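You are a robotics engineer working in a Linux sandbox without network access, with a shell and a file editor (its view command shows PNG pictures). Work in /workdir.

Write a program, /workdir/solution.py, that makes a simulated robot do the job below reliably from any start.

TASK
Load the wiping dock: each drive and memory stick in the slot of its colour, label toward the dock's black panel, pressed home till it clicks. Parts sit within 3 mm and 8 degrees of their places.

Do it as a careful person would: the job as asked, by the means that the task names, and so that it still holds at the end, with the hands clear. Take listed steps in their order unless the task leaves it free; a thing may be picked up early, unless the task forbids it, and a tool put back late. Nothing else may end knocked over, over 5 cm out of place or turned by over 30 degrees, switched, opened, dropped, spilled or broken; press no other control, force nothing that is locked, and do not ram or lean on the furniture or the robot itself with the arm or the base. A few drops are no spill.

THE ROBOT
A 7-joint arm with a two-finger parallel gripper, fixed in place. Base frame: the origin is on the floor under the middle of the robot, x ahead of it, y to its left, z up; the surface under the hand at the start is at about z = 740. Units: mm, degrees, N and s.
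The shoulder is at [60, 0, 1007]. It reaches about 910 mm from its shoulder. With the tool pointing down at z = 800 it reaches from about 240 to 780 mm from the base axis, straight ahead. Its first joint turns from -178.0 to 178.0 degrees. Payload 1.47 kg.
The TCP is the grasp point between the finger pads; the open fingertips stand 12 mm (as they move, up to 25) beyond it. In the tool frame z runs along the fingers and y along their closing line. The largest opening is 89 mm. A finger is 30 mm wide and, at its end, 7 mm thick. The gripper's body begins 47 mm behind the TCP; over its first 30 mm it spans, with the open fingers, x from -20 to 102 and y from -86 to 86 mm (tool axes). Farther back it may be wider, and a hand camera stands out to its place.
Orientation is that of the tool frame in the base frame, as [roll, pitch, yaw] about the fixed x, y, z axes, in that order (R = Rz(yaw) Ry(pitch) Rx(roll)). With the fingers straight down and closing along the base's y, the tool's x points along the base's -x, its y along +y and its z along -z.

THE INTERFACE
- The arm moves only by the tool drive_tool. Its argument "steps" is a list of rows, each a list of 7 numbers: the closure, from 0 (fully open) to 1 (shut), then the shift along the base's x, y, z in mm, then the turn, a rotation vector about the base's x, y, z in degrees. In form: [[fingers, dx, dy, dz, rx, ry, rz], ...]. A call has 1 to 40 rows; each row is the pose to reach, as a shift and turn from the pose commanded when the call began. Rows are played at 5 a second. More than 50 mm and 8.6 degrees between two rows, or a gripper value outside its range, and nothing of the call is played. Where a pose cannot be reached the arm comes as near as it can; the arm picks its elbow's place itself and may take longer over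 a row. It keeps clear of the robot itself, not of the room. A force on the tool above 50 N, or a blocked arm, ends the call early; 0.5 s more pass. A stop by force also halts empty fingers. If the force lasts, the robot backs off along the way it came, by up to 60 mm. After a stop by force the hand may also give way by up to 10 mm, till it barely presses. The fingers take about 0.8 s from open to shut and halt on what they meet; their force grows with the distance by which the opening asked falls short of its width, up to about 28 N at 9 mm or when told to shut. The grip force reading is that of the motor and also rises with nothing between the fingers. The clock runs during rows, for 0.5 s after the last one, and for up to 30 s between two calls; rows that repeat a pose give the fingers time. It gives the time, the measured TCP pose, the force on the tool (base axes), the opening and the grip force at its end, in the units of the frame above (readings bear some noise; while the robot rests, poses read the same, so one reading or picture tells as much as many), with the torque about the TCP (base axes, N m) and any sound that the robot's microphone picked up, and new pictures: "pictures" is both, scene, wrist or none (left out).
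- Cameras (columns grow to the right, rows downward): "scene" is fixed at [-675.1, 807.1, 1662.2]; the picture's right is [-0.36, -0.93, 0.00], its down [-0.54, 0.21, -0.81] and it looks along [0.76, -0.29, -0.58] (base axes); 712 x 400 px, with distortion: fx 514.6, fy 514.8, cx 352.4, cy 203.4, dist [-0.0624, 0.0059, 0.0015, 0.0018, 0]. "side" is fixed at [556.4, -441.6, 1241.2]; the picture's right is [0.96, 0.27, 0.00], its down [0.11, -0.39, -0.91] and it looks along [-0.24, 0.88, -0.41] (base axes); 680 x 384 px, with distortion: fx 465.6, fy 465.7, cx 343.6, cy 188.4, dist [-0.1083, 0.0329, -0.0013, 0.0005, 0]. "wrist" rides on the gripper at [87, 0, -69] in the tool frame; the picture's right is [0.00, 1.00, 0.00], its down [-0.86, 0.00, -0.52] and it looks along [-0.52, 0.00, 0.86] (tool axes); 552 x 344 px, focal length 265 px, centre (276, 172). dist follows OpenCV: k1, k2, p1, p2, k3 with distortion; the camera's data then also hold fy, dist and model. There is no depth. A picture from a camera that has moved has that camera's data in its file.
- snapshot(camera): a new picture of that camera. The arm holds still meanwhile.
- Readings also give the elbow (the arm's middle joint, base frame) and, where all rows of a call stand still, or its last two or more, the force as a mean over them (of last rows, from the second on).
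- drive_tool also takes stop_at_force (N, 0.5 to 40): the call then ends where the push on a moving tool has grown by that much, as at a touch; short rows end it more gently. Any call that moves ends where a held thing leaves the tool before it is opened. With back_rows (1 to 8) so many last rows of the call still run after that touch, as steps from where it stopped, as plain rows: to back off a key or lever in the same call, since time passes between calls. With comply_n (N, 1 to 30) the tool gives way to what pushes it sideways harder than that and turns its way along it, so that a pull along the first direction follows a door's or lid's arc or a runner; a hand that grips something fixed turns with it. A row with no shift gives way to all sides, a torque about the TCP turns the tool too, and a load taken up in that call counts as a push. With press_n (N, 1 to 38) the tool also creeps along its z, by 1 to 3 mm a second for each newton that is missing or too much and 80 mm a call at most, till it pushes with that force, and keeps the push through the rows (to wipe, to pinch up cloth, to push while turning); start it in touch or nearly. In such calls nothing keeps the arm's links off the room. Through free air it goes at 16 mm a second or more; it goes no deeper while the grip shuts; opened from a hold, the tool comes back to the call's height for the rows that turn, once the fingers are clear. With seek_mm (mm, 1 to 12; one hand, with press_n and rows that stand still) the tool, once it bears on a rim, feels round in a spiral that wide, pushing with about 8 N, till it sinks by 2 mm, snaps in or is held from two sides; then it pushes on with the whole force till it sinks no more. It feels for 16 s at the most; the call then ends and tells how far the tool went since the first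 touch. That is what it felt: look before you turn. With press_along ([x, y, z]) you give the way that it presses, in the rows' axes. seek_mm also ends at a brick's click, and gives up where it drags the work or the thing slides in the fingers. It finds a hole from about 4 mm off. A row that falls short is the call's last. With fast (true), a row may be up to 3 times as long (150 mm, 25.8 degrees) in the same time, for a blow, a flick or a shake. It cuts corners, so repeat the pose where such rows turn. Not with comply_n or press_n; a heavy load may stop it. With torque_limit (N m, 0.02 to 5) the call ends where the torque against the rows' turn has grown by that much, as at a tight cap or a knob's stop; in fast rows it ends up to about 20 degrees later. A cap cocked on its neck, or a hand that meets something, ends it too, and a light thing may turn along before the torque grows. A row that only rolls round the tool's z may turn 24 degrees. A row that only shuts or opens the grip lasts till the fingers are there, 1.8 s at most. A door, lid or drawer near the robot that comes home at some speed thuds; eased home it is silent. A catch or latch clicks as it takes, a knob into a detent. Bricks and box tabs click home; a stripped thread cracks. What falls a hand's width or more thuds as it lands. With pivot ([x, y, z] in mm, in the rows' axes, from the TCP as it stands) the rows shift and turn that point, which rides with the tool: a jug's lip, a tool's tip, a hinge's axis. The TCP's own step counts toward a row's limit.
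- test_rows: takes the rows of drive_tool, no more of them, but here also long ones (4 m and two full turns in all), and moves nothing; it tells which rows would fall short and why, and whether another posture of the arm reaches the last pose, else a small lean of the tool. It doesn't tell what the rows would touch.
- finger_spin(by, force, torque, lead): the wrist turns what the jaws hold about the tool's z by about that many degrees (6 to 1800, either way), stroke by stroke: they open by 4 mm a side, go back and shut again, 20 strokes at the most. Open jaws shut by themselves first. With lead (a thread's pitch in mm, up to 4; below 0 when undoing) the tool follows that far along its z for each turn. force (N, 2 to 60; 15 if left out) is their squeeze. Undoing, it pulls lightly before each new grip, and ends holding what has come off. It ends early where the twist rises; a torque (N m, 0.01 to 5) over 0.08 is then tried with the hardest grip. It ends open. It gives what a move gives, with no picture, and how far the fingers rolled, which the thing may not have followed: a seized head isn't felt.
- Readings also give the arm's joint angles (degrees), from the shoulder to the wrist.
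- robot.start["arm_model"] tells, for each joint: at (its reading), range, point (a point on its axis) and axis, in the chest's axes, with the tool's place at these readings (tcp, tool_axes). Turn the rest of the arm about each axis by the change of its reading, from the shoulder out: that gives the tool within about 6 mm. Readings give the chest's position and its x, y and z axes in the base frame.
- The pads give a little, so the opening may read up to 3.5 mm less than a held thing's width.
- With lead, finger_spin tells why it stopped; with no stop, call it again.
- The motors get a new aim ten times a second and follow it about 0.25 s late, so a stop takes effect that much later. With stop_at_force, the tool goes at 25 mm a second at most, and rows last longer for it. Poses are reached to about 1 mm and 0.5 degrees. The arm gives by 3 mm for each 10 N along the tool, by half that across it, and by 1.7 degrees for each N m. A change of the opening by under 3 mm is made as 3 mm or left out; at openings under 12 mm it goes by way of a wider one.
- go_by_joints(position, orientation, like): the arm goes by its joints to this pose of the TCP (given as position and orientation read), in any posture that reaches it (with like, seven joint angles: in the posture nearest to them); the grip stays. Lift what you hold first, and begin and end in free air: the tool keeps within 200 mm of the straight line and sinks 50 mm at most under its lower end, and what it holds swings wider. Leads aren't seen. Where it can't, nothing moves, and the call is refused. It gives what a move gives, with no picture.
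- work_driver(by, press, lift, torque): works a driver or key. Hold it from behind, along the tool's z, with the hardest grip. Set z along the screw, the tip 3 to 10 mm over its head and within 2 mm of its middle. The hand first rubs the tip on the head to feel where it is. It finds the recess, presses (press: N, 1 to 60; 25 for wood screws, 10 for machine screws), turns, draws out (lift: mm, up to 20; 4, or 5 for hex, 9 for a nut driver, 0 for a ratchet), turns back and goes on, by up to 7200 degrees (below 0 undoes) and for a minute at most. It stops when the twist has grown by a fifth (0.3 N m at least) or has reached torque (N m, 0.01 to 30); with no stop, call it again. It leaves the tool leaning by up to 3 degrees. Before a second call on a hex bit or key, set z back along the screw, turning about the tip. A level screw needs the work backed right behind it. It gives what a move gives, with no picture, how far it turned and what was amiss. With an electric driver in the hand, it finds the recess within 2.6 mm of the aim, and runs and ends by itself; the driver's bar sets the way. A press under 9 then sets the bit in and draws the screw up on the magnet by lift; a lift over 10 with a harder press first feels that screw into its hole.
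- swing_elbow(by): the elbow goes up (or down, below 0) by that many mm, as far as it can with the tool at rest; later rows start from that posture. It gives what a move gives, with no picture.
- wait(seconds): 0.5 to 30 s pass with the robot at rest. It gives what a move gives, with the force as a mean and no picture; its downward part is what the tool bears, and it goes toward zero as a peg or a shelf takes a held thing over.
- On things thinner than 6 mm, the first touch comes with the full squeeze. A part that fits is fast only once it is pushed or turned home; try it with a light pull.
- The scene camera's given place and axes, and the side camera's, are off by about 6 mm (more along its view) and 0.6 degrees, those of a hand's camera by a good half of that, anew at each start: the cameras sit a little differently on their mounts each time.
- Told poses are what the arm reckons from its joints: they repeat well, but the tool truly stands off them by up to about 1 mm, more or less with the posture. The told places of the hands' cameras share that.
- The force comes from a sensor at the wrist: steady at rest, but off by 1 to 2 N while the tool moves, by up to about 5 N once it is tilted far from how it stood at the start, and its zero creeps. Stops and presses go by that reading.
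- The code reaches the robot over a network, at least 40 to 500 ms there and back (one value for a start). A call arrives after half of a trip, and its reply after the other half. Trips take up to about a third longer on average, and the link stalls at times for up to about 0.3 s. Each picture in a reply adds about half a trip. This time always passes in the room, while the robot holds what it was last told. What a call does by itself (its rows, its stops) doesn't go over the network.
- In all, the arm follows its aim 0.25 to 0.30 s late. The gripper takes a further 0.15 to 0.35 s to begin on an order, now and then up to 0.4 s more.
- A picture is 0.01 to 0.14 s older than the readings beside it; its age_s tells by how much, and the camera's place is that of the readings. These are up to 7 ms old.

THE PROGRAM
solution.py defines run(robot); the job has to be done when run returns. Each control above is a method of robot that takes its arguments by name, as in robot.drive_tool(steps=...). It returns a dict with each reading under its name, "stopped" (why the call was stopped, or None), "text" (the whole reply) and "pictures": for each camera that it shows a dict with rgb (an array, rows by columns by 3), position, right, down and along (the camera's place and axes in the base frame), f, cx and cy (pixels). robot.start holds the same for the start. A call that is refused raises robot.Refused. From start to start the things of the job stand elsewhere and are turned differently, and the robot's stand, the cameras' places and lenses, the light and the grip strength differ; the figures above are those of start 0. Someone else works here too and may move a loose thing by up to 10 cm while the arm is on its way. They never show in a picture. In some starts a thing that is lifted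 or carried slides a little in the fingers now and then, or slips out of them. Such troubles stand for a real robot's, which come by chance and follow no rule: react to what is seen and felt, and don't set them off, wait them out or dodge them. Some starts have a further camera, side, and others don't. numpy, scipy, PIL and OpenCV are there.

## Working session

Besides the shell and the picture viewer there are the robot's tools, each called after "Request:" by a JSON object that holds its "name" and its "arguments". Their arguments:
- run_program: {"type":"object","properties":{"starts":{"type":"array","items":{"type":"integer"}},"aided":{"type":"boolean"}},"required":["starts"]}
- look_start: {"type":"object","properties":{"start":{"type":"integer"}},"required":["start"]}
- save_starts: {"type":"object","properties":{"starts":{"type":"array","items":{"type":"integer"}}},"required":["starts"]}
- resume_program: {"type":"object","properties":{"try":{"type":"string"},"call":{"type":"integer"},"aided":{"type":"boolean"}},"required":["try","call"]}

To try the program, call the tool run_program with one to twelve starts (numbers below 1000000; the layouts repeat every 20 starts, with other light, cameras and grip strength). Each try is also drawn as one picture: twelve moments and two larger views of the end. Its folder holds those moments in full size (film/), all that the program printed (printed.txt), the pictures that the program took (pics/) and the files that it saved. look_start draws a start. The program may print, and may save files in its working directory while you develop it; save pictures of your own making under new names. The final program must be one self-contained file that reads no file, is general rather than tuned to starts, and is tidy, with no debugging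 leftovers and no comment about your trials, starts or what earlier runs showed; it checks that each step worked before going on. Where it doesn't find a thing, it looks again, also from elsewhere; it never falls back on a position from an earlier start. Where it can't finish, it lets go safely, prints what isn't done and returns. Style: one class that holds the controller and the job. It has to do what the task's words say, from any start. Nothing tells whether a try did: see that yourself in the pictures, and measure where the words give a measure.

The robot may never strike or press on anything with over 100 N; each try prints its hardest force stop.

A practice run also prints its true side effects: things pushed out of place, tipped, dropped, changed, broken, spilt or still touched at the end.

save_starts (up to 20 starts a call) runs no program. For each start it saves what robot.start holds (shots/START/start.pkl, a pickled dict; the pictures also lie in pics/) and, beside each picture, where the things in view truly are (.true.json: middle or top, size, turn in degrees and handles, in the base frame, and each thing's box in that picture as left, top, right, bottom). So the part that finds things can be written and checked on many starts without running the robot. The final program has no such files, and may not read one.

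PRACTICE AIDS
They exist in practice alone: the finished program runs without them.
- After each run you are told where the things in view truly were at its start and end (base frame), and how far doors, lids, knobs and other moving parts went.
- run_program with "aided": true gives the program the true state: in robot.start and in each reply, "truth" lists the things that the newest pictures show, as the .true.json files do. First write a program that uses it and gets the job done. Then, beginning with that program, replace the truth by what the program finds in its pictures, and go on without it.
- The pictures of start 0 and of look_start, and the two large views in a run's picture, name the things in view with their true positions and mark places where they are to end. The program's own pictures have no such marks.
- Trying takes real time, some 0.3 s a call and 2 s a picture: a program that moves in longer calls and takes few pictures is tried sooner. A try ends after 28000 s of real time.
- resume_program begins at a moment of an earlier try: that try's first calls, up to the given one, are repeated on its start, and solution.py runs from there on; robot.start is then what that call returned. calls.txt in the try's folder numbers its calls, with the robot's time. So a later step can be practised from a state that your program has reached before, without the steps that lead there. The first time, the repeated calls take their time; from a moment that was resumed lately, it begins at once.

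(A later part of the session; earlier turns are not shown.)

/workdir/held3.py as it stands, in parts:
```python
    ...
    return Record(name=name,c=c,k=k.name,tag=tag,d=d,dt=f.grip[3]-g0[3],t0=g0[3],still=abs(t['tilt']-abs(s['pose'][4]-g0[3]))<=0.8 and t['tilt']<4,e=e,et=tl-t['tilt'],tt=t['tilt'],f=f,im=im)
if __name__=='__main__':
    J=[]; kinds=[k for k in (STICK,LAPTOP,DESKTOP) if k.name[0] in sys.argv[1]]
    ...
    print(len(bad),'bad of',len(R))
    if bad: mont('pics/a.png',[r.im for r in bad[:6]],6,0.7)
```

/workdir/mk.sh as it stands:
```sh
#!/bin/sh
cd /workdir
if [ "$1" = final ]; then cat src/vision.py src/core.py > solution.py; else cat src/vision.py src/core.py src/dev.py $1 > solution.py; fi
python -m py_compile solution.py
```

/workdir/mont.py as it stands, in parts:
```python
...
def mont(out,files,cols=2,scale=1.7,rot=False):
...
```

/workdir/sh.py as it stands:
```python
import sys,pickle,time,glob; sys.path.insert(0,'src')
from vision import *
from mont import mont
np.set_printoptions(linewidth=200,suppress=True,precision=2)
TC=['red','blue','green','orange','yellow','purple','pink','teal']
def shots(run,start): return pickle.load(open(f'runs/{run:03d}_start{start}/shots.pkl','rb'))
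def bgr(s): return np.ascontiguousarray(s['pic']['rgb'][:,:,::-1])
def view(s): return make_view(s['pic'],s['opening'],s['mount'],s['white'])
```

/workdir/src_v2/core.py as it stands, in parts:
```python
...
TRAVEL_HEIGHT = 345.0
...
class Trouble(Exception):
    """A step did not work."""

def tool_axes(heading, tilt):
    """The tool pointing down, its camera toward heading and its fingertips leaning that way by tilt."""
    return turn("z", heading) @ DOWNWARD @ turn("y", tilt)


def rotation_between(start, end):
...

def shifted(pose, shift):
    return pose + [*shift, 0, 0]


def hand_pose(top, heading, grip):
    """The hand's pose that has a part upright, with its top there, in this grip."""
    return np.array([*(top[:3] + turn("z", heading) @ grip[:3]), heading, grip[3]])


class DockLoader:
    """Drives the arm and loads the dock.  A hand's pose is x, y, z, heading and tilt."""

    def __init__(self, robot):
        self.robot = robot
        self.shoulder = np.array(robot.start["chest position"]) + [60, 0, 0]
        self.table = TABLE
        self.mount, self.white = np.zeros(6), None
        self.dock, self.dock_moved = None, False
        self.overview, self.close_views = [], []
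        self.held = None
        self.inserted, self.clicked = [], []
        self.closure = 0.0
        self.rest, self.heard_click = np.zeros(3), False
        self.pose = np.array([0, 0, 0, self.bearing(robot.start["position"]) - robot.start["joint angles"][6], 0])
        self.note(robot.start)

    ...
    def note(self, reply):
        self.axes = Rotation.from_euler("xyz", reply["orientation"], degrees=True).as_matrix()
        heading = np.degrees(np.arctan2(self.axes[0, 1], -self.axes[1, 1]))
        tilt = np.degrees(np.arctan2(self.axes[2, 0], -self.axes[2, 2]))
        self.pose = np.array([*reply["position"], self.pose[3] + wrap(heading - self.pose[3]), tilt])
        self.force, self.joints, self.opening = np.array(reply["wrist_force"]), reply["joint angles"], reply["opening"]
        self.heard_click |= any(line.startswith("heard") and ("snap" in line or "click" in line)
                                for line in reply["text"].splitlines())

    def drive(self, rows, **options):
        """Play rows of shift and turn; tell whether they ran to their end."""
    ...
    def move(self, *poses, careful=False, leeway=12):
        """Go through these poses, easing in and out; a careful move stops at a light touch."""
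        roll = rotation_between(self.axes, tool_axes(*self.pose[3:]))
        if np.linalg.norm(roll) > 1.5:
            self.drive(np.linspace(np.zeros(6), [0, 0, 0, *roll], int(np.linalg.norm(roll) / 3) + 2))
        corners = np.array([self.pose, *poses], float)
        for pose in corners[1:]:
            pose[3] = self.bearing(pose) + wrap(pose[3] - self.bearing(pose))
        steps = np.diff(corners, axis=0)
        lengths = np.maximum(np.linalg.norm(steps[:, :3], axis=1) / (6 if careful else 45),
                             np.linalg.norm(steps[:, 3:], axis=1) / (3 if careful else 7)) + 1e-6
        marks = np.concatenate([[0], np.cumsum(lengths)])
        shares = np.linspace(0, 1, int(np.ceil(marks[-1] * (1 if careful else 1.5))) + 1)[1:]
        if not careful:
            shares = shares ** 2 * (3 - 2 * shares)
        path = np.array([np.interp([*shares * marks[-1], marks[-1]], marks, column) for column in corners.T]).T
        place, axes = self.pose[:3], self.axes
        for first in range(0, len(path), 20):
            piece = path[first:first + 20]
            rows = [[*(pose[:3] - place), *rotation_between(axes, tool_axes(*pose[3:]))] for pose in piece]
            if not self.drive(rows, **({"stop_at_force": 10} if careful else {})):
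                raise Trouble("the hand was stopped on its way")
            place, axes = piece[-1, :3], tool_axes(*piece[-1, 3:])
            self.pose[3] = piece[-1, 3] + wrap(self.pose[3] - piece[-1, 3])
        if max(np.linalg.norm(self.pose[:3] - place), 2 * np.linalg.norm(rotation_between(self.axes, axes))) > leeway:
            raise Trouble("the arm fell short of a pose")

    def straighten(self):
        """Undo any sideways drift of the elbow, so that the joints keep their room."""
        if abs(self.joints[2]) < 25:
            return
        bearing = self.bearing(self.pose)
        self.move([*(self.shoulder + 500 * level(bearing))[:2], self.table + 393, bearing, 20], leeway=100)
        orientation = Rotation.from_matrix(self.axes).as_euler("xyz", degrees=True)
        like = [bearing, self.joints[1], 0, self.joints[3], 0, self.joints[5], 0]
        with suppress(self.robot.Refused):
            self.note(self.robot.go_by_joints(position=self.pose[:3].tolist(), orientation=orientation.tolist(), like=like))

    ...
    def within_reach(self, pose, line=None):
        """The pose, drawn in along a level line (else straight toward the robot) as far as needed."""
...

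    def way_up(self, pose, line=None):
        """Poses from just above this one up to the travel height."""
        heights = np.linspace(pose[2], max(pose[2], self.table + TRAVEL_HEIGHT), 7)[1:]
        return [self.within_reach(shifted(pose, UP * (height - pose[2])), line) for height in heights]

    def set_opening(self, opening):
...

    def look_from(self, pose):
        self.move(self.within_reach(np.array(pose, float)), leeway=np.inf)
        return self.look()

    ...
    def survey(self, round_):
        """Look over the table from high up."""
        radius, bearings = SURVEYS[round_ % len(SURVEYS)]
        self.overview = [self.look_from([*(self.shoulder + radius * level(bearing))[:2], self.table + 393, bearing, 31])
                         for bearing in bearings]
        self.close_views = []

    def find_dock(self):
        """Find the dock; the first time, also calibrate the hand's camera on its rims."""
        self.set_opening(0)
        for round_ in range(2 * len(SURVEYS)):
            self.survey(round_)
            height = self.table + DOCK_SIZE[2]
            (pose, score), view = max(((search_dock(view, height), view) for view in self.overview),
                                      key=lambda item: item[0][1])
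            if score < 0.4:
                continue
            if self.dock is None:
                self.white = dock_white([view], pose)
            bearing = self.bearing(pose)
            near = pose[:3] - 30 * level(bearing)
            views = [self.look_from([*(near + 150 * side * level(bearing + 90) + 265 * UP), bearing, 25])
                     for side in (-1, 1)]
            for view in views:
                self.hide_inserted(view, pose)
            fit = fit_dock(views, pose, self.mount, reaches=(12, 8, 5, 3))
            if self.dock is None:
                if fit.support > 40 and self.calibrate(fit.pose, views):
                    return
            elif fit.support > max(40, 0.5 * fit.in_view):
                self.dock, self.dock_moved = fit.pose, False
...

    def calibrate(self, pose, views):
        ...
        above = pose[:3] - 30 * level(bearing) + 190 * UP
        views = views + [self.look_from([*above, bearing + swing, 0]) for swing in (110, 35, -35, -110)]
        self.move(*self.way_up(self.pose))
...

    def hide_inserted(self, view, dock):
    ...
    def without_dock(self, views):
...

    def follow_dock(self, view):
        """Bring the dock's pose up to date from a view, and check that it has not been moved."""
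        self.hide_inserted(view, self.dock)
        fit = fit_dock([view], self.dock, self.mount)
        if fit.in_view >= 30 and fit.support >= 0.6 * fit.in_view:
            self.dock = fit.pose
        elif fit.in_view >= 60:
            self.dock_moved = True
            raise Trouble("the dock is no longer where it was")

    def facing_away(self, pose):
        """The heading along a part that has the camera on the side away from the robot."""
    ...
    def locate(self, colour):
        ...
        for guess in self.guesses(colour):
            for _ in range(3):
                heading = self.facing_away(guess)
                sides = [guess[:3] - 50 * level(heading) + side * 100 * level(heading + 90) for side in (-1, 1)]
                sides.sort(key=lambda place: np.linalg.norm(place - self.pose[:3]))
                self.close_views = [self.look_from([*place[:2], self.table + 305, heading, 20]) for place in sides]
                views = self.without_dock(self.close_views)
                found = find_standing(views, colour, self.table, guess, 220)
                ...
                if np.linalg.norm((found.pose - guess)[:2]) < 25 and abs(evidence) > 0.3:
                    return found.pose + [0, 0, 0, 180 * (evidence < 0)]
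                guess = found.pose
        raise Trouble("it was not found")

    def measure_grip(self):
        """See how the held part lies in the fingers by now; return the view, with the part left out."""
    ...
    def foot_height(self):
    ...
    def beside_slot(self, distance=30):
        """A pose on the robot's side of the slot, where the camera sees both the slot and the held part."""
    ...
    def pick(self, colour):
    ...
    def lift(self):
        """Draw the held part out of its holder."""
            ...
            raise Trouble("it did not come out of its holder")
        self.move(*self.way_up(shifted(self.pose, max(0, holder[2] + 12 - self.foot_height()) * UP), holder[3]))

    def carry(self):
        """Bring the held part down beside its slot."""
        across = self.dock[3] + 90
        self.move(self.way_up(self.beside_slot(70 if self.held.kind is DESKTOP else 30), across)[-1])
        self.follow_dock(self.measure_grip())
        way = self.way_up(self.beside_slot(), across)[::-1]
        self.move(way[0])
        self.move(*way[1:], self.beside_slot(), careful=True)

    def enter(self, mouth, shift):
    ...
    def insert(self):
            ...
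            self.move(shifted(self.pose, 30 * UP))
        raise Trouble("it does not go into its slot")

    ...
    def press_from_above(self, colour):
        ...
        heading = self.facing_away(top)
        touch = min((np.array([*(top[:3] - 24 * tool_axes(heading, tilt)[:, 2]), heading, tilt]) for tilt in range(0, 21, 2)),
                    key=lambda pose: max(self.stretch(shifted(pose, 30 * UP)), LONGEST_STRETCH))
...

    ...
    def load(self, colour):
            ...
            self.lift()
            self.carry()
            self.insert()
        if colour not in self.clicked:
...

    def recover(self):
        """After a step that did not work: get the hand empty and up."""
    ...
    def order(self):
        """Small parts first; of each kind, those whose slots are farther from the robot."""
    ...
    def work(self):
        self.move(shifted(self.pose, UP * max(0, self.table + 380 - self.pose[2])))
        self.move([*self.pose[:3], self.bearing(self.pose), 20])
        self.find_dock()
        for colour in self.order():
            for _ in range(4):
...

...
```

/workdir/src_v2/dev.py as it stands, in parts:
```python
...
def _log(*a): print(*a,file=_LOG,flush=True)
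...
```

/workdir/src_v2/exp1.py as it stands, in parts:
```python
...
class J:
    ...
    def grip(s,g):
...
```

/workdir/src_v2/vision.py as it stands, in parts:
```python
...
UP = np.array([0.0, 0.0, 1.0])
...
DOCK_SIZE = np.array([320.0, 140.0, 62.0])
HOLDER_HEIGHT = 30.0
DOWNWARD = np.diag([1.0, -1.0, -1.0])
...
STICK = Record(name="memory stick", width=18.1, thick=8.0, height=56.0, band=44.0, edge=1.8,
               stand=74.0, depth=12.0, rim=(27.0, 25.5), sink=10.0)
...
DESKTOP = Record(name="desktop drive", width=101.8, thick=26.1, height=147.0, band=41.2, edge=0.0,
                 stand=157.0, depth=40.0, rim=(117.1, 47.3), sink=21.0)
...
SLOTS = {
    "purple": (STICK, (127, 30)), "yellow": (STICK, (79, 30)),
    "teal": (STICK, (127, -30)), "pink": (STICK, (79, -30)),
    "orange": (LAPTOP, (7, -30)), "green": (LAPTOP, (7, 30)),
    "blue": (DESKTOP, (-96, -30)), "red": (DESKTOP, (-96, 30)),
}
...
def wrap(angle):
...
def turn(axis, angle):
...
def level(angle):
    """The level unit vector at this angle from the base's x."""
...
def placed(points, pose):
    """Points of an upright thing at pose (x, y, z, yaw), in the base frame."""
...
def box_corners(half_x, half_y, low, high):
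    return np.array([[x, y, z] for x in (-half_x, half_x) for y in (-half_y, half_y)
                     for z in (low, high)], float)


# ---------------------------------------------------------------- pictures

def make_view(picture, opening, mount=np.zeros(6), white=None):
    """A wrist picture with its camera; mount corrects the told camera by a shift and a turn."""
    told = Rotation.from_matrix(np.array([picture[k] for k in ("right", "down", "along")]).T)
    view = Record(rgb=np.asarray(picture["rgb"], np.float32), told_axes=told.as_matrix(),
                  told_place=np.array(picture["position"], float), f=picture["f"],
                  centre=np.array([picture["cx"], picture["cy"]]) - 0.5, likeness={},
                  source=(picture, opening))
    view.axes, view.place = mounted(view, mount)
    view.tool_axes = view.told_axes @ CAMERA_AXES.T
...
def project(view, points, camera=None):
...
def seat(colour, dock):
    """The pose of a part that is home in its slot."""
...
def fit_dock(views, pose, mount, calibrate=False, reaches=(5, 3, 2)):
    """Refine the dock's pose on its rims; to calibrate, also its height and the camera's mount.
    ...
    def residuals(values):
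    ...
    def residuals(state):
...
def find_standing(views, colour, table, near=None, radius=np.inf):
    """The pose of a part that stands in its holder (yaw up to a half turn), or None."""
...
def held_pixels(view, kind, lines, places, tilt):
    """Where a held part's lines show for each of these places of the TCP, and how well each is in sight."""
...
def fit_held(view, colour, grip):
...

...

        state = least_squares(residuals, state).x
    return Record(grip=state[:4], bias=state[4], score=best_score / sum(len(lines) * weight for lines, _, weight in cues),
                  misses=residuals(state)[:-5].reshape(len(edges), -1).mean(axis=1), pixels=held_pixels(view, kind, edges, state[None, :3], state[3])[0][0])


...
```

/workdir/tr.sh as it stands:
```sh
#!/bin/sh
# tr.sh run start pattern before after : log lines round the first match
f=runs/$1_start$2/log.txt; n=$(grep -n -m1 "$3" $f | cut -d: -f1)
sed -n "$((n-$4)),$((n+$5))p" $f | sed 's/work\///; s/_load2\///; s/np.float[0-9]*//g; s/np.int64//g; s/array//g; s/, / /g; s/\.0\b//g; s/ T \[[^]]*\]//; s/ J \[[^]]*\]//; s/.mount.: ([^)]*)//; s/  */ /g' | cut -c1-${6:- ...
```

```bash
cd /workdir && python - <<'E'
import re
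v=open('src/vision.py').read()
v=v.replace('''    return Record(grip=state[:4], bias=state[4], score=best_score / sum(len(lines) * weight for lines, _, weight in cues),
                  misses=residuals(state)[:-5].reshape(len(edges), -1).mean(axis=1), pixels=held_pixels(view, kind, edges, state[None, :3], state[3])[0][0])
''','''    return Record(grip=state[:4], score=best_score / sum(len(lines) * weight for lines, _, weight in cues))
''')
v=v.replace('''                     for z in (low, high)], float)
''','''                     for z in (low, high)], float)


def box_distances(points, box):
    """How far points are from an upright box, given by the pose of its top and its size; below 0 inside."""
    pose, size = box
    beyond = abs((points - pose[:3]) @ turn("z", pose[3]) + size[2] / 2 * UP) - size / 2
    return np.linalg.norm(np.maximum(beyond, 0), axis=-1) + np.minimum(beyond.max(axis=-1), 0)


def size_of(kind):
    return np.array([kind.width, kind.thick, kind.height])
''')
open('src/vision.py','w').write(v)

s=open('src/core.py').read()
def rep(a,b,n=1):
    global s
    assert s.count(a)>=1,a
    assert n==0 or s.count(a)==n,(a,s.count(a))
    s=s.replace(a,b)
rep('''def tool_axes(heading, tilt):
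    """The tool pointing down, its camera toward heading and its fingertips leaning that way by tilt."""
    return turn("z", heading) @ DOWNWARD @ turn("y", tilt)
''','''def hand(place, heading, tilt, lean=0.0):
    """A pose of the hand: pointing down, camera toward heading, fingertips tilted that way and leaning sideways."""
    return np.array([*place[:3], heading, tilt, lean], float)


def tool_axes(heading, tilt, lean=0.0):
    return turn("z", heading) @ turn("x", lean) @ DOWNWARD @ turn("y", tilt)


def tool_angles(axes):
    return np.degrees([np.arctan2(axes[0, 1], -axes[1, 1]), np.arctan2(axes[2, 0], -axes[2, 2]), np.arcsin(-axes[2, 1])])
''')
rep('''    return pose + [*shift, 0, 0]
''','''    return np.concatenate([pose[:3] + shift, pose[3:]])


def at_height(pose, height):
    return shifted(pose, (height - pose[2]) * UP)
''')
rep('''    return np.array([*(top[:3] + turn("z", heading) @ grip[:3]), heading, grip[3]])''','''    return hand(top[:3] + turn("z", heading) @ grip[:3], heading, grip[3])''')
rep('''"""Drives the arm and loads the dock.  A hand's pose is x, y, z, heading and tilt."""''','''"""Drives the arm and loads the dock."""''')
rep('''        self.pose = np.array([0, 0, 0, self.bearing(robot.start["position"]) - robot.start["joint angles"][6], 0])
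''','''        self.pose = hand(np.zeros(3), self.bearing(robot.start["position"]) - robot.start["joint angles"][6], 0)
''')
rep('''        self.held = None
        self.inserted, self.clicked = [], []
''','''        self.held, self.stands, self.fallen = None, {}, {}
        self.inserted, self.clicked = [], []
''')
rep('''        heading = np.degrees(np.arctan2(self.axes[0, 1], -self.axes[1, 1]))
        tilt = np.degrees(np.arctan2(self.axes[2, 0], -self.axes[2, 2]))
        self.pose = np.array([*reply["position"], self.pose[3] + wrap(heading - self.pose[3]), tilt])
''','''        heading, tilt, lean = tool_angles(self.axes)
        self.pose = hand(reply["position"], self.pose[3] + wrap(heading - self.pose[3]), tilt, lean)
''')
rep('''            self.held = None
            raise Trouble("it slipped out of the fingers")''','''            self.fallen[self.held.colour], self.held = self.pose[:3], None
            raise Trouble("it slipped out of the fingers")''')
rep('''        roll = rotation_between(self.axes, tool_axes(*self.pose[3:]))
        if np.linalg.norm(roll) > 1.5:
            self.drive(np.linspace(np.zeros(6), [0, 0, 0, *roll], int(np.linalg.norm(roll) / 3) + 2))
''','')
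rep('''        self.move([*(self.shoulder + 500 * level(bearing))[:2], self.table + 393, bearing, 20], leeway=100)''','''        self.move(self.lookout(500, bearing, 20), leeway=100)''')
rep('''    def straighten(self):''','''    def lookout(self, radius, bearing, tilt):
        """A pose high over the table."""
        return at_height(hand(self.shoulder + radius * level(bearing), bearing, tilt), self.table + 393)

    def straighten(self):''')
rep('''    def way_up(self, pose, line=None):
        """Poses from just above this one up to the travel height."""
        heights = np.linspace(pose[2], max(pose[2], self.table + TRAVEL_HEIGHT), 7)[1:]
        return [self.within_reach(shifted(pose, UP * (height - pose[2])), line) for height in heights]
''','''    def way_up(self, pose, line=None, top=None):
        """Poses from just above this one up to the travel height, or to top."""
        heights = np.linspace(pose[2], max(pose[2], top or self.table + TRAVEL_HEIGHT), 7)[1:]
        return [self.within_reach(at_height(pose, height), line) for height in heights]
''')
rep('''    def look_from(self, pose):
        self.move(self.within_reach(np.array(pose, float)), leeway=np.inf)
''','''    def look_from(self, pose, line=None):
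        self.move(self.within_reach(pose, line), leeway=np.inf)
''')
rep('''        self.overview = [self.look_from([*(self.shoulder + radius * level(bearing))[:2], self.table + 393, bearing, 31])
                         for bearing in bearings]
''','''        self.overview = [self.look_from(self.lookout(radius, bearing, 31)) for bearing in bearings]
''')
rep('''self.look_from([*(near + 150 * side * level(bearing + 90) + 265 * UP), bearing, 25])''','''self.look_from(hand(near + 150 * side * level(bearing + 90) + 265 * UP, bearing, 25))''')
rep('''self.look_from([*above, bearing + swing, 0])''','''self.look_from(hand(above, bearing + swing, 0))''')
rep('''    def follow_dock(self, view):
        """Bring the dock's pose up to date from a view, and check that it has not been moved."""
        self.hide_inserted(view, self.dock)
        fit = fit_dock([view], self.dock, self.mount)
        if fit.in_view >= 30 and fit.support >= 0.6 * fit.in_view:
            self.dock = fit.pose
        elif fit.in_view >= 60:
            self.dock_moved = True
            raise Trouble("the dock is no longer where it was")
''','''    def follow_dock(self, view, update=True):
        """Check in a view that the dock has not been moved, and bring its pose up to date."""
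        self.hide_inserted(view, self.dock)
        fit = fit_dock([view], self.dock, self.mount)
        if update and fit.in_view >= 30 and fit.support >= 0.6 * fit.in_view:
            self.dock = fit.pose
        elif fit.in_view >= 60 and fit.support < 0.3 * fit.in_view:
            self.dock_moved = True
            raise Trouble("the dock is no longer where it was")

    def take_stock(self, views, near=None, radius=np.inf):
        """Note where the waiting parts stand."""
        for colour in SLOTS:
            if colour not in self.inserted and (near is not None or SLOTS[colour][0] is not STICK):
                found = find_standing(views, colour, self.table, near, radius)
                if found and found.quality > 0.3:
                    self.stands[colour] = found.pose

    def obstacles(self, but):
        """The dock, the holders and all parts but one, as boxes."""
        boxes = [(self.dock, DOCK_SIZE)]
        for colour, (kind, _) in SLOTS.items():
            if colour in self.inserted:
                boxes.append((seat(colour, self.dock), size_of(kind)))
            elif colour in self.stands and colour != but and colour not in self.fallen:
                boxes.append((self.stands[colour], size_of(kind)))
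        for large in (False, True):
            group = [(pose, SLOTS[colour][0]) for colour, pose in self.stands.items() if (SLOTS[colour][0] is DESKTOP) == large]
            if group:
                yaw = max(group, key=lambda item: item[1].width)[0][3]
                corners = np.vstack([placed(box_corners(kind.width / 2, kind.thick / 2, 0, 0), pose) for pose, kind in group])
                corners = corners @ turn("z", yaw)
                middle = turn("z", yaw) @ (corners.max(axis=0) + corners.min(axis=0)) / 2
                boxes.append((np.array([*middle[:2], self.table + HOLDER_HEIGHT, yaw]),
                              np.array([*np.ptp(corners, axis=0)[:2] + 36, HOLDER_HEIGHT])))
        return boxes
''')
rep('''            for _ in range(3):
                heading = self.facing_away(guess)
                sides = [guess[:3] - 50 * level(heading) + side * 100 * level(heading + 90) for side in (-1, 1)]
                sides.sort(key=lambda place: np.linalg.norm(place - self.pose[:3]))
                self.close_views = [self.look_from([*place[:2], self.table + 305, heading, 20]) for place in sides]
''','''            for offset in (100, 100, 140):
                heading = self.facing_away(guess)
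                middle = hand([*guess[:2], self.table + 305] - 50 * level(heading), heading, 20)
                sides = [shifted(middle, side * offset * level(heading + 90)) for side in (-1, 1)]
                sides.sort(key=lambda pose: np.linalg.norm((pose - self.pose)[:3]))
                self.close_views = [self.look_from(pose, heading) for pose in sides]
                for view in self.close_views:
                    self.follow_dock(view, update=False)
''')
rep('''                    return found.pose + [0, 0, 0, 180 * (evidence < 0)]
''','''                    if colour not in self.stands or np.linalg.norm((found.pose - self.stands[colour])[:2]) > 10:
                        self.take_stock(views, found.pose, 200)
                    return found.pose + [0, 0, 0, 180 * (evidence < 0)]
''')
rep('''        self.move(*self.way_up(shifted(self.pose, max(0, holder[2] + 12 - self.foot_height()) * UP), holder[3]))

    def carry(self):
        """Bring the held part down beside its slot."""
        across = self.dock[3] + 90
        self.move(self.way_up(self.beside_slot(70 if self.held.kind is DESKTOP else 30), across)[-1])
        self.follow_dock(self.measure_grip())
        way = self.way_up(self.beside_slot(), across)[::-1]
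        self.move(way[0])
        self.move(*way[1:], self.beside_slot(), careful=True)
''','''        self.move(shifted(self.pose, max(0, holder[2] + 12 - self.foot_height()) * UP), careful=True)

    def low_way(self, goal):
        """Poses from here to above goal that keep the held part's foot just clear of all that it passes."""
        kind, boxes = self.held.kind, self.obstacles(self.held.colour)
        foot = np.linspace((-kind.width / 2, 0, 0), (kind.width / 2, 0, 0), 7)
        shares = np.linspace(0, 1, int(np.linalg.norm((goal - self.pose)[:2]) / 15) + 3)
        heading = self.bearing(goal) + wrap(goal[3] - self.bearing(goal))

        def clear_height(pose):
            under = [box[0][2] for box in boxes
                     if box_distances(placed(foot, [*pose[:2], box[0][2], pose[3]]), box).min() < kind.thick / 2 + 25]
            return max([self.dock[2], *under]) + 25 + self.pose[2] - self.foot_height()

        def way_turning_at(share):
            way = self.pose + shares[:, None] * (goal - self.pose)
            way[:, 3] = np.interp(shares, [share, share + 0.3], [self.pose[3], heading])
            for _ in range(2):
                way = np.array([self.within_reach(pose) for pose in way])
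                way[:, 2] = np.maximum.accumulate([clear_height(pose) for pose in way[::-1]])[::-1]
            return way

        return min(map(way_turning_at, (0, 0.15, 0.3, 0.5, 0.7)), key=lambda way: way[:, 2].sum())

    def carry(self, goal, line=None):
        """Bring the held part to a pose, low and guarded."""
        way = self.low_way(goal)
        self.move(*self.way_up(self.pose, line, way[0, 2]), *way[1:], goal, careful=True)
''')
rep('''            self.carry()
''','''            self.carry(self.beside_slot(), self.held.holder[3])
''')
rep('''        raise Trouble("it does not go into its slot")''','''        self.dock_moved = True
        raise Trouble("it does not go into its slot")''')
rep('''np.array([*(top[:3] - 24 * tool_axes(heading, tilt)[:, 2]), heading, tilt])''','''hand(top[:3] - 24 * tool_axes(heading, tilt)[:, 2], heading, tilt)''')
rep('''        self.move([*self.pose[:3], self.bearing(self.pose), 20])
        self.find_dock()
''','''        self.move(hand(self.pose, self.bearing(self.pose), 20))
        self.find_dock()
        self.take_stock(self.without_dock(self.overview))
''')
open('src/core.py','w').write(s)
E
cat > src/drops.py <<'E'

# ---- experiment: let go of each part somewhere along the carry and photograph where it ends
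def DEV_SETUP(job):
    rng=np.random.default_rng(int(abs(job.pose[0])*10))
    def work():
        s=job
        s.move(shifted(s.pose, UP * max(0, s.table + 380 - s.pose[2]))); s.move(hand(s.pose, s.bearing(s.pose), 20))
        s.find_dock(); s.take_stock(s.without_dock(s.overview))
        for i,c in enumerate(s.order()):
          try:
            _ST['colour']=c; _log('=====',c)
            if i in (0,2): s.load(c); continue
            s.straighten(); s.pick(c); s.lift()
            way=s.low_way(s.beside_slot()); way=np.array([*s.way_up(s.pose,s.held.holder[3],way[0,2]),*way[1:]])
            _log('way feet',(way[:,2]-s.pose[2]+s.foot_height()).round())
            n=int(rng.uniform(5,len(way)-2)); s.move(*way[:n+1],careful=True)
            _log('DROP',c,n,len(way),s.pose,s.foot_height())
            k=s.held.kind; s.held=None; s.set_opening(k.thick+12); P=s.pose.copy(); s.fallen[c]=P[:3]
            s.move(*s.way_up(s.pose),leeway=40); s.set_opening(89)
            b=s.bearing(P); m=hand([*P[:2],s.table+305],b,25)
            def photo():
                for r,t in((-50,-120),(-170,0),(-50,120),(20,0)): s.look_from(shifted(m,r*level(b)+t*level(b+90)),b)
            photo()
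          except Trouble as e:
            _log('TROUBLE',c,e); print(c,e); s.recover()
    job.work=work
E
./mk.sh src/drops.py
```

```text
(no output)
```

Request:
{"name": "run_program", "arguments": {"starts": [0,1,4,5,13,14], "aided": true}}

```text
start 0: the program ran to its end; ended at 449 s after 281 calls; force stops 0; side effects: none; picture: runs/010_start0/film.png
truly, at the start (base frame, mm): wiping dock middle [336.0, 468.0, 771.0], turned 132.0 degrees; desktop drive middle [99.0, 660.0, 823.0], turned 62.0 degrees; desktop drive middle [161.0, 627.0, 823.0], turned -118.0 degrees; laptop drive middle [546.0, 250.0, 800.0], turned -151.0 degrees; laptop drive middle [575.0, 198.0, 800.0], turned 29.0 degrees; memory stick middle [504.0, 141.0, 786.0], turned -151.0 degrees; memory stick middle [460.0, 219.0, 786.0], turned 29.0 degrees; memory stick middle [526.0, 101.0, 786.0], turned 29.0 degrees; memory stick middle [482.0, 180.0, 786.0], turned -151.0 degrees; drive holder middle [130.0, 643.0, 755.0], turned -28.0 degrees; dock leaflet middle [332.0, 768.0, 873.0], turned -43.0 degrees
truly, at the end (base frame, mm): wiping dock middle [336.0, 468.0, 771.0], turned 132.0 degrees; desktop drive middle [99.0, 657.0, 823.0], turned 62.0 degrees; desktop drive middle [169.0, 617.0, 843.0], turned -135.0 degrees; laptop drive middle [546.0, 251.0, 800.0], turned -151.0 degrees; laptop drive middle [573.0, 202.0, 800.0], turned 29.0 degrees; memory stick middle [414.0, 264.0, 744.0], turned -151.0 degrees; memory stick middle [458.0, 225.0, 788.0], turned 29.0 degrees; memory stick middle [471.0, 199.0, 783.0], turned 29.0 degrees; memory stick middle [273.0, 584.0, 818.0], turned 132.0 degrees; drive holder middle [129.0, 642.0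, 755.0], turned -28.0 degrees; dock leaflet middle [332.0, 768.0, 873.0], turned -43.0 degrees
purple the hand was stopped on its way
green it did not come out of its holder
Not done: purple memory stick, yellow memory stick, pink memory stick, orange laptop drive, green laptop drive, blue desktop drive, red desktop drive
t 448.9 calls 281

start 1: the program ran to its end; ended at 624 s after 298 calls; force stops 0; side effects: none; picture: runs/010_start1/film.png
truly, at the start (base frame, mm): wiping dock middle [286.0, 507.0, 771.0], turned -48.0 degrees; desktop drive middle [14.0, 721.0, 823.0], turned 57.0 degrees; desktop drive middle [73.0, 682.0, 823.0], turned -123.0 degrees; laptop drive middle [490.0, 295.0, 800.0], turned -113.0 degrees; laptop drive middle [545.0, 271.0, 800.0], turned 67.0 degrees; memory stick middle [524.0, 183.0, 786.0], turned -113.0 degrees; memory stick middle [441.0, 218.0, 786.0], turned 67.0 degrees; memory stick middle [566.0, 165.0, 786.0], turned 67.0 degrees; memory stick middle [483.0, 200.0, 786.0], turned -113.0 degrees; stick holder middle [524.0, 248.0, 755.0], turned -23.0 degrees
truly, at the end (base frame, mm): wiping dock middle [286.0, 507.0, 771.0], turned -48.0 degrees; desktop drive middle [180.0, 602.0, 875.0], turned -39.0 degrees; desktop drive middle [22.0, 734.0, 821.0], turned 145.0 degrees; laptop drive middle [434.0, 355.0, 790.0], turned -51.0 degrees; laptop drive middle [485.0, 310.0, 820.0], turned 67.0 degrees; memory stick middle [450.0, 224.0, 774.0], turned -106.0 degrees; memory stick middle [394.0, 433.0, 818.0], turned -47.0 degrees; memory stick middle [391.0, 250.0, 749.0], turned -122.0 degrees; memory stick middle [350.0, 392.0, 818.0], turned -48.0 degrees; drive holder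 middle [43.0, 702.0, 755.0], turned -33.0 degrees; dock leaflet middle [293.0, 789.0, 873.0], turned -46.0 degrees
truly, parts that move: mailer tuck flap turns from 90 (shut) to 0 (open) degrees: -0 at the start, -0 to -0 on the way, -0 at the end; mailer left lid wing turns from 90 (shut) to 0 (open) degrees: 0 at the start, 0 to 0 on the way, 0 at the end
Not done: yellow memory stick, pink memory stick, orange laptop drive, green laptop drive, blue desktop drive, red desktop drive
t 623.2 calls 298

start 4: the program ran to its end; ended at 651 s after 403 calls; force stops 0; side effects: none; picture: runs/010_start4/film.png
truly, at the start (base frame, mm): wiping dock middle [347.0, 394.0, 771.0], turned 136.0 degrees; desktop drive middle [129.0, 608.0, 823.0], turned 40.0 degrees; desktop drive middle [174.0, 555.0, 823.0], turned -140.0 degrees; laptop drive middle [583.0, 227.0, 800.0], turned -120.0 degrees; laptop drive middle [635.0, 197.0, 800.0], turned 60.0 degrees; memory stick middle [604.0, 111.0, 786.0], turned -120.0 degrees; memory stick middle [525.0, 156.0, 786.0], turned 60.0 degrees; memory stick middle [643.0, 89.0, 786.0], turned 60.0 degrees; memory stick middle [564.0, 134.0, 786.0], turned -120.0 degrees; stick holder middle [611.0, 176.0, 755.0], turned -30.0 degrees
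truly, at the end (base frame, mm): wiping dock middle [347.0, 394.0, 771.0], turned 136.0 degrees; desktop drive middle [100.0, 661.0, 775.0], turned 41.0 degrees; desktop drive middle [173.0, 555.0, 823.0], turned -139.0 degrees; laptop drive middle [568.0, 232.0, 820.0], turned -136.0 degrees; laptop drive middle [432.0, 341.0, 815.0], turned 113.0 degrees; memory stick middle [558.0, 150.0, 798.0], turned -164.0 degrees; memory stick middle [235.0, 461.0, 818.0], turned 135.0 degrees; memory stick middle [448.0, 223.0, 744.0], turned 111.0 degrees; memory stick middle [276.0, 505.0, 818.0], turned 136.0 degrees; drive holder middle [150.0, 581.0, 755.0], turned -49.0 degrees; dock leaflet middle [362.0, 719.0, 873.0], turned -47.0 degrees
blue the hand was stopped on its way
Not done: yellow memory stick, pink memory stick, orange laptop drive, green laptop drive, blue desktop drive, red desktop drive
t 650.7 calls 403

start 5: the program ran to its end; ended at 668 s after 318 calls; force stops 0; side effects: none; picture: runs/010_start5/film.png
truly, at the start (base frame, mm): wiping dock middle [321.0, 322.0, 771.0], turned -51.0 degrees; desktop drive middle [76.0, 508.0, 823.0], turned 68.0 degrees; desktop drive middle [141.0, 481.0, 823.0], turned -112.0 degrees; laptop drive middle [490.0, 153.0, 800.0], turned -134.0 degrees; laptop drive middle [533.0, 111.0, 800.0], turned 46.0 degrees; memory stick middle [482.0, 36.0, 786.0], turned -134.0 degrees; memory stick middle [417.0, 99.0, 786.0], turned 46.0 degrees; memory stick middle [514.0, 5.0, 786.0], turned 46.0 degrees; memory stick middle [449.0, 67.0, 786.0], turned -134.0 degrees; mailer leaflet middle [650.0, 311.0, 873.0], turned 135.0 degrees; stick holder middle [505.0, 96.0, 755.0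], turned -44.0 degrees
truly, at the end (base frame, mm): wiping dock middle [321.0, 322.0, 771.0], turned -51.0 degrees; desktop drive middle [267.0, 383.0, 875.0], turned 4.0 degrees; desktop drive middle [141.0, 483.0, 823.0], turned -113.0 degrees; laptop drive middle [357.0, 256.0, 807.0], turned -87.0 degrees; laptop drive middle [348.0, 232.0, 861.0], turned 37.0 degrees; memory stick middle [455.0, 53.0, 774.0], turned 144.0 degrees; memory stick middle [425.0, 241.0, 818.0], turned -52.0 degrees; memory stick middle [369.0, 130.0, 744.0], turned -89.0 degrees; memory stick middle [378.0, 203.0, 818.0], turned -51.0 degrees; drive holder middle [108.0, 495.0, 755.0], turned -22.0 degrees; dock leaflet middle [329.0, 624.0, 873.0], turned -44.0 degrees
blue the hand was stopped on its way
Not done: yellow memory stick, pink memory stick, orange laptop drive, green laptop drive, blue desktop drive, red desktop drive
t 667.8 calls 318

start 13: the program ran to its end; ended at 295 s after 250 calls; force stops 0; side effects: none; picture: runs/010_start13/film.png
truly, at the start (base frame, mm): wiping dock middle [280.0, 455.0, 771.0], turned -59.0 degrees; desktop drive middle [37.0, 739.0, 823.0], turned 80.0 degrees; desktop drive middle [106.0, 727.0, 823.0], turned -100.0 degrees; laptop drive middle [539.0, 303.0, 800.0], turned -149.0 degrees; laptop drive middle [570.0, 251.0, 800.0], turned 31.0 degrees; memory stick middle [501.0, 192.0, 786.0], turned -149.0 degrees; memory stick middle [454.0, 269.0, 786.0], turned 31.0 degrees; memory stick middle [524.0, 153.0, 786.0], turned 31.0 degrees; memory stick middle [477.0, 231.0, 786.0], turned -149.0 degrees; stick holder middle [539.0, 244.0, 755.0], turned -59.0 degrees
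truly, at the end (base frame, mm): wiping dock middle [280.0, 455.0, 771.0], turned -59.0 degrees; desktop drive middle [37.0, 739.0, 823.0], turned 80.0 degrees; desktop drive middle [106.0, 727.0, 823.0], turned -100.0 degrees; laptop drive middle [539.0, 303.0, 800.0], turned -149.0 degrees; laptop drive middle [570.0, 251.0, 800.0], turned 31.0 degrees; memory stick middle [501.0, 192.0, 786.0], turned -149.0 degrees; memory stick middle [371.0, 361.0, 818.0], turned -59.0 degrees; memory stick middle [524.0, 154.0, 786.0], turned 31.0 degrees; memory stick middle [477.0, 231.0, 786.0], turned -149.0 degrees; stick holder middle [539.0, 244.0, 755.0], turned -59.0 degrees
yellow it was not found
Stopping: the arm fell short of a pose
Not done: yellow memory stick, teal memory stick, pink memory stick, orange laptop drive, green laptop drive, blue desktop drive, red desktop drive
t 295.0 calls 250

start 14: the program ran to its end; ended at 509 s after 295 calls; force stops 0; side effects: none; picture: runs/010_start14/film.png
truly, at the start (base frame, mm): wiping dock middle [349.0, 348.0, 771.0], turned -46.0 degrees; desktop drive middle [154.0, 618.0, 823.0], turned 47.0 degrees; desktop drive middle [206.0, 570.0, 823.0], turned -133.0 degrees; laptop drive middle [546.0, 141.0, 800.0], turned -118.0 degrees; laptop drive middle [598.0, 113.0, 800.0], turned 62.0 degrees; memory stick middle [569.0, 26.0, 786.0], turned -118.0 degrees; memory stick middle [490.0, 69.0, 786.0], turned 62.0 degrees; memory stick middle [609.0, 5.0, 786.0], turned 62.0 degrees; memory stick middle [529.0, 48.0, 786.0], turned -118.0 degrees; stick holder middle [575.0, 91.0, 755.0], turned -28.0 degrees; mailer leaflet middle [685.0, 346.0, 873.0], turned 135.0 degrees
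truly, at the end (base frame, mm): wiping dock middle [349.0, 348.0, 771.0], turned -46.0 degrees; desktop drive middle [233.0, 489.0, 799.0], turned 44.0 degrees; desktop drive middle [171.0, 599.0, 789.0], turned -116.0 degrees; laptop drive middle [545.0, 140.0, 800.0], turned -118.0 degrees; laptop drive middle [360.0, 268.0, 852.0], turned 16.0 degrees; memory stick middle [483.0, 223.0, 744.0], turned 154.0 degrees; memory stick middle [459.0, 278.0, 818.0], turned -46.0 degrees; memory stick middle [381.0, 227.0, 811.0], turned -122.0 degrees; memory stick middle [417.0, 235.0, 818.0], turned -45.0 degrees; dock leaflet middle [389.0, 685.0, 873.0], turned -51.0 degrees; drive holder middle [151.0, 630.0, 755.0], turned -47.0 degrees
truly, parts that move: mailer tuck flap turns from 90 (shut) to 0 (open) degrees: -0 at the start, -0 to -0 on the way, -0 at the end
green it slipped out of the fingers
Not done: yellow memory stick, pink memory stick, orange laptop drive, green laptop drive, blue desktop drive, red desktop drive
t 508.8 calls 295
```

```bash
cd /workdir && ./tr.sh 010 0 TROUBLE 4 2; echo; ./tr.sh 010 4 TROUBLE 3 1; echo; ./tr.sh 010 5 TROUBLE 3 1; echo; ./tr.sh 010 14 TROUBLE 3 1; echo; grep -n -A22 "===== yellow" runs/010_start13/log.txt | sed 's/work\///; s/np.float[0-9]*//g; s/np.int64//g; s/array//g; s/, / /g; s/ T \[[^]]*\]//; s/.mount.: ([^)]*)//; s/  */ /g' | cut -c1-170; python - <<'E'
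import json,glob
print([ (k,[t['yaw'] for f in sorted(glob.glob(f'/workdir/shots/{k}/pics/*.true.json')) for t in json.load(open(f)) if t['name']=='wiping dock'][0]) for k in range(20)])
E
```

```text
123 211.4 pick/move 8 [455.4 229.2 858.2] [179.9 -13.9 30.5] F [0 -0.2 0.1] op 28.1 0.1 
124 SNAP 33 pick 
125 213.4 pick/move 5 [456.1 229.1 848.8] [180 -13.9 15.7] F [0.1 -0.2 0.4] op 28.1 0.1 
126 215.6 pick/move 9 [456.6 228.7 824.7] [179.8 -13.9 15.7] F [-1.3 -1.3 5.6] op 28.3 0.3 stopped in row 7: the force on the tool changed by as much as was asked; the co
TROUBLE purple the hand was stopped on its way
TROUBLE purple the hand was stopped on its way
127 216.7 recover/move 2 [455.5 228.8 837.6] [-180 -13.9 15.8] F [-0.2 -0.2 0.3] op 28.1 0 

265 477.4 move 20 [283.8 450.5 997.6] [-179.9 -13.9 39.9] F [-0.4 -0.3 -4.9] op 25.9 27.7 
266 482.3 move 20 [325.7 411 953.8] [-179.8 -13.8 2.9] F [-0.3 -0.1 -4.8] op 25.9 27.6 
267 487.5 move 20 [382.4 360.4 957.5] [-179.8 -12.7 -43.9] F [-0.7 0.5 -3.5] op 25.9 27.4 stopped in row 20: the force on the tool changed by as much as was asked; the co
TROUBLE blue the hand was stopped on its way
268 488.5 recover/move 2 [382.4 360.2 972.1] [-179.9 -12.8 -43.9] F [-0.2 -0.4 -4.6] op 25.9 28.2 

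way feet [792. 799. 806. 813. 820. 827. 827. 827. 827. 827. 827. 827. 827. 827. 827. 827. 827.]
288 613 move 20 [155.9 458.8 952.5] [-180 -13.9 105.3] F [-0.3 0.9 -4.3] op 26 28 
289 617.1 move 16 [177.6 415.7 953.6] [-179.3 -14.2 128.4] F [-2 1 -4.3] op 26 28.3 stopped in row 15: the force on the tool changed by as much as was asked; the commande
TROUBLE blue the hand was stopped on its way
290 618.6 recover/move 2 [177.9 415.1 968.8] [-179.2 -14.3 128.4] F [-1.2 0.5 -4.6] op 26 28.1 

200 350.8 lift/move 4 [545.8 141.5 873.6] [179.8 -14.2 62] F [0.1 -0.1 0.2] op 9.5 28.1 
way feet [798. 813. 827. 842. 857. 871. 871. 871. 871. 871. 871. 871. 871. 871. 871. 871. 871. 871. 871. 871. 871. 827. 827. 827. 827. 827.]
201 352.8 move 20 [545.6 141.2 905.2] [179.8 -14.2 62] F [-0.1 -0.2 0] op 0 20.2 stopped in row 6: the held thing left the tool; the commanded pose is now the measured on
TROUBLE green it slipped out of the fingers
202 353.8 recover/move 2 [545.8 141.3 920.4] [179.8 -14.2 62] F [-0.1 -0.3 -0.3] op 0 20.4 

104:===== yellow
105-71 127.0 pick/set_opening 3 [369.4 359.6 1084.0] [-179.8 -15.6 -59.0] F [0.0 -0.3 -0.2] op 27.9 0.0 J [48 8 -15 117] 
106- > find_standing ['yellow'] {'pose': ([ 341.66 -129.69 813.39 131.05]) 'share': (0.5) 'fill': (1.03) 'quality': (0.51)} 0.1s
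107-72 130.6 pick/locate/move 14 [383.7 -26.0 1044.3] [180.0 -20.0 -49.0] F [0.1 -0.3 0.1] op 27.9 0.1 J [33 -19 -33 75] 
108-73 SNAP 17 pick/locate 
109-74 133.1 pick/locate/move 8 [233.5 -157.8 1044.2] [179.8 -19.9 -48.8] F [0.5 -0.4 0.1] op 27.9 0.0 J [19 -24 -41 53] 
110-75 SNAP 18 pick/locate 
111- > fit_dock [] {'pose': ([279.93 455.69 801.39 -59.19]) 'support': 0 'in_view': (0)} 0.2s
112- > fit_dock [] {'pose': ([279.93 455.69 801.39 -59.19]) 'support': 0 'in_view': (0)} 0.1s
113- > find_standing ['yellow'] {'pose': ([ 127.25 -122.56 813.39 -3.88]) 'share': (0.34) 'fill': (0.44) 'quality': (0.15)} 0.1s
114- > label_evidence ['yellow'] 0.0 0.0s
115-76 136.6 pick/locate/move 11 [70.4 -218.8 1044.1] [180.0 -20.1 -3.8] F [0.3 -0.5 0.1] op 27.9 0.1 J [6 -32 -41 -16] 
116-77 SNAP 19 pick/locate 
117-78 138.5 pick/locate/move 8 [79.7 -97.9 1044.1] [179.9 -20.1 -3.8] F [-0.1 -0.4 0.1] op 27.9 0.0 J [-6 -18 -19 -12] ['out of reach approached as far as the arm can: r
118-79 SNAP 20 pick/locate 
119- > fit_dock [] {'pose': ([279.93 455.69 801.39 -59.19]) 'support': 0 'in_view': (0)} 0.1s
120- > fit_dock [] {'pose': ([279.93 455.69 801.39 -59.19]) 'support': 0 'in_view': (0)} 0.1s
121- > find_standing ['yellow'] {'pose': ([ 34.24 -33.54 813.39 78.48]) 'share': (0.55) 'fill': (0.6) 'quality': (0.33)} 0.1s
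122- > label_evidence ['yellow'] 0.0 0.0s
123-80 141.3 pick/locate/move 20 [89.3 -90.1 1044.5] [179.9 -20.0 -13.2] F [0.3 -0.5 0.1] op 27.9 0.1 J [11 -9 -21 13] ['out of reach approached as far as the arm can: ro
124-81 142.4 pick/locate/move 2 [89.9 -89.1 1044.4] [179.9 -20.0 -13.7] F [0.0 -0.8 0.1] op 27.9 0.0 J [14 -8 -21 15] 
125-82 SNAP 21 pick/locate 
126-83 144.3 pick/locate/move 20 [89.2 -88.9 1044.6] [179.9 -19.9 -12.9] F [-0.1 -0.5 0.0] op 27.9 0.1 J [16 -8 -21 17] ['out of reach approached as far as the arm can: rTraceback (most recent call last):
  File "<stdin>", line 2, in <module>
TypeError: string indices must be integers, not 'str'
```

```bash
cd /workdir && cat > dropview.py <<'E'
from sh import *
def drops(run,starts):
    for st in starts:
        S=shots(run,st); L=[i for i,s in enumerate(S) if s['tag'].endswith('photo')]
        D=[l.split() for l in open(f'runs/{run:03d}_start{st}/log.txt').read().replace('[',' ').replace(']',' ').split('\n') if l.startswith('DROP')]
        for k,d in enumerate(D):
            if len(L)>=4*k+4: yield f'{st}{d[1]}',d[1],np.array(d[4:7],float),float(d[-1]),[S[i] for i in L[4*k:4*k+4]]
if __name__=='__main__':
    ims=[]
    for name,c,P,foot,ss in drops(int(sys.argv[1]),map(int,sys.argv[2:])):
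        s=ss[1]; v=view(s); p=project(v,np.array([*P[:2],790])).round().astype(int)
        im=cv2.copyMakeBorder(bgr(s),100,100,100,100,0)[p[1]+15:p[1]+185,p[0]+15:p[0]+185]
        im=cv2.resize(im,None,fx=1.6,fy=1.6,interpolation=cv2.INTER_CUBIC); cv2.putText(im,name+' %d'%foot,(3,16),0,.6,(0,0,255),2); ims.append(im)
    mont('pics/a.png',ims,6,1)
E
python dropview.py 10 0 1 4 5 14
```

```text
(no output)
```

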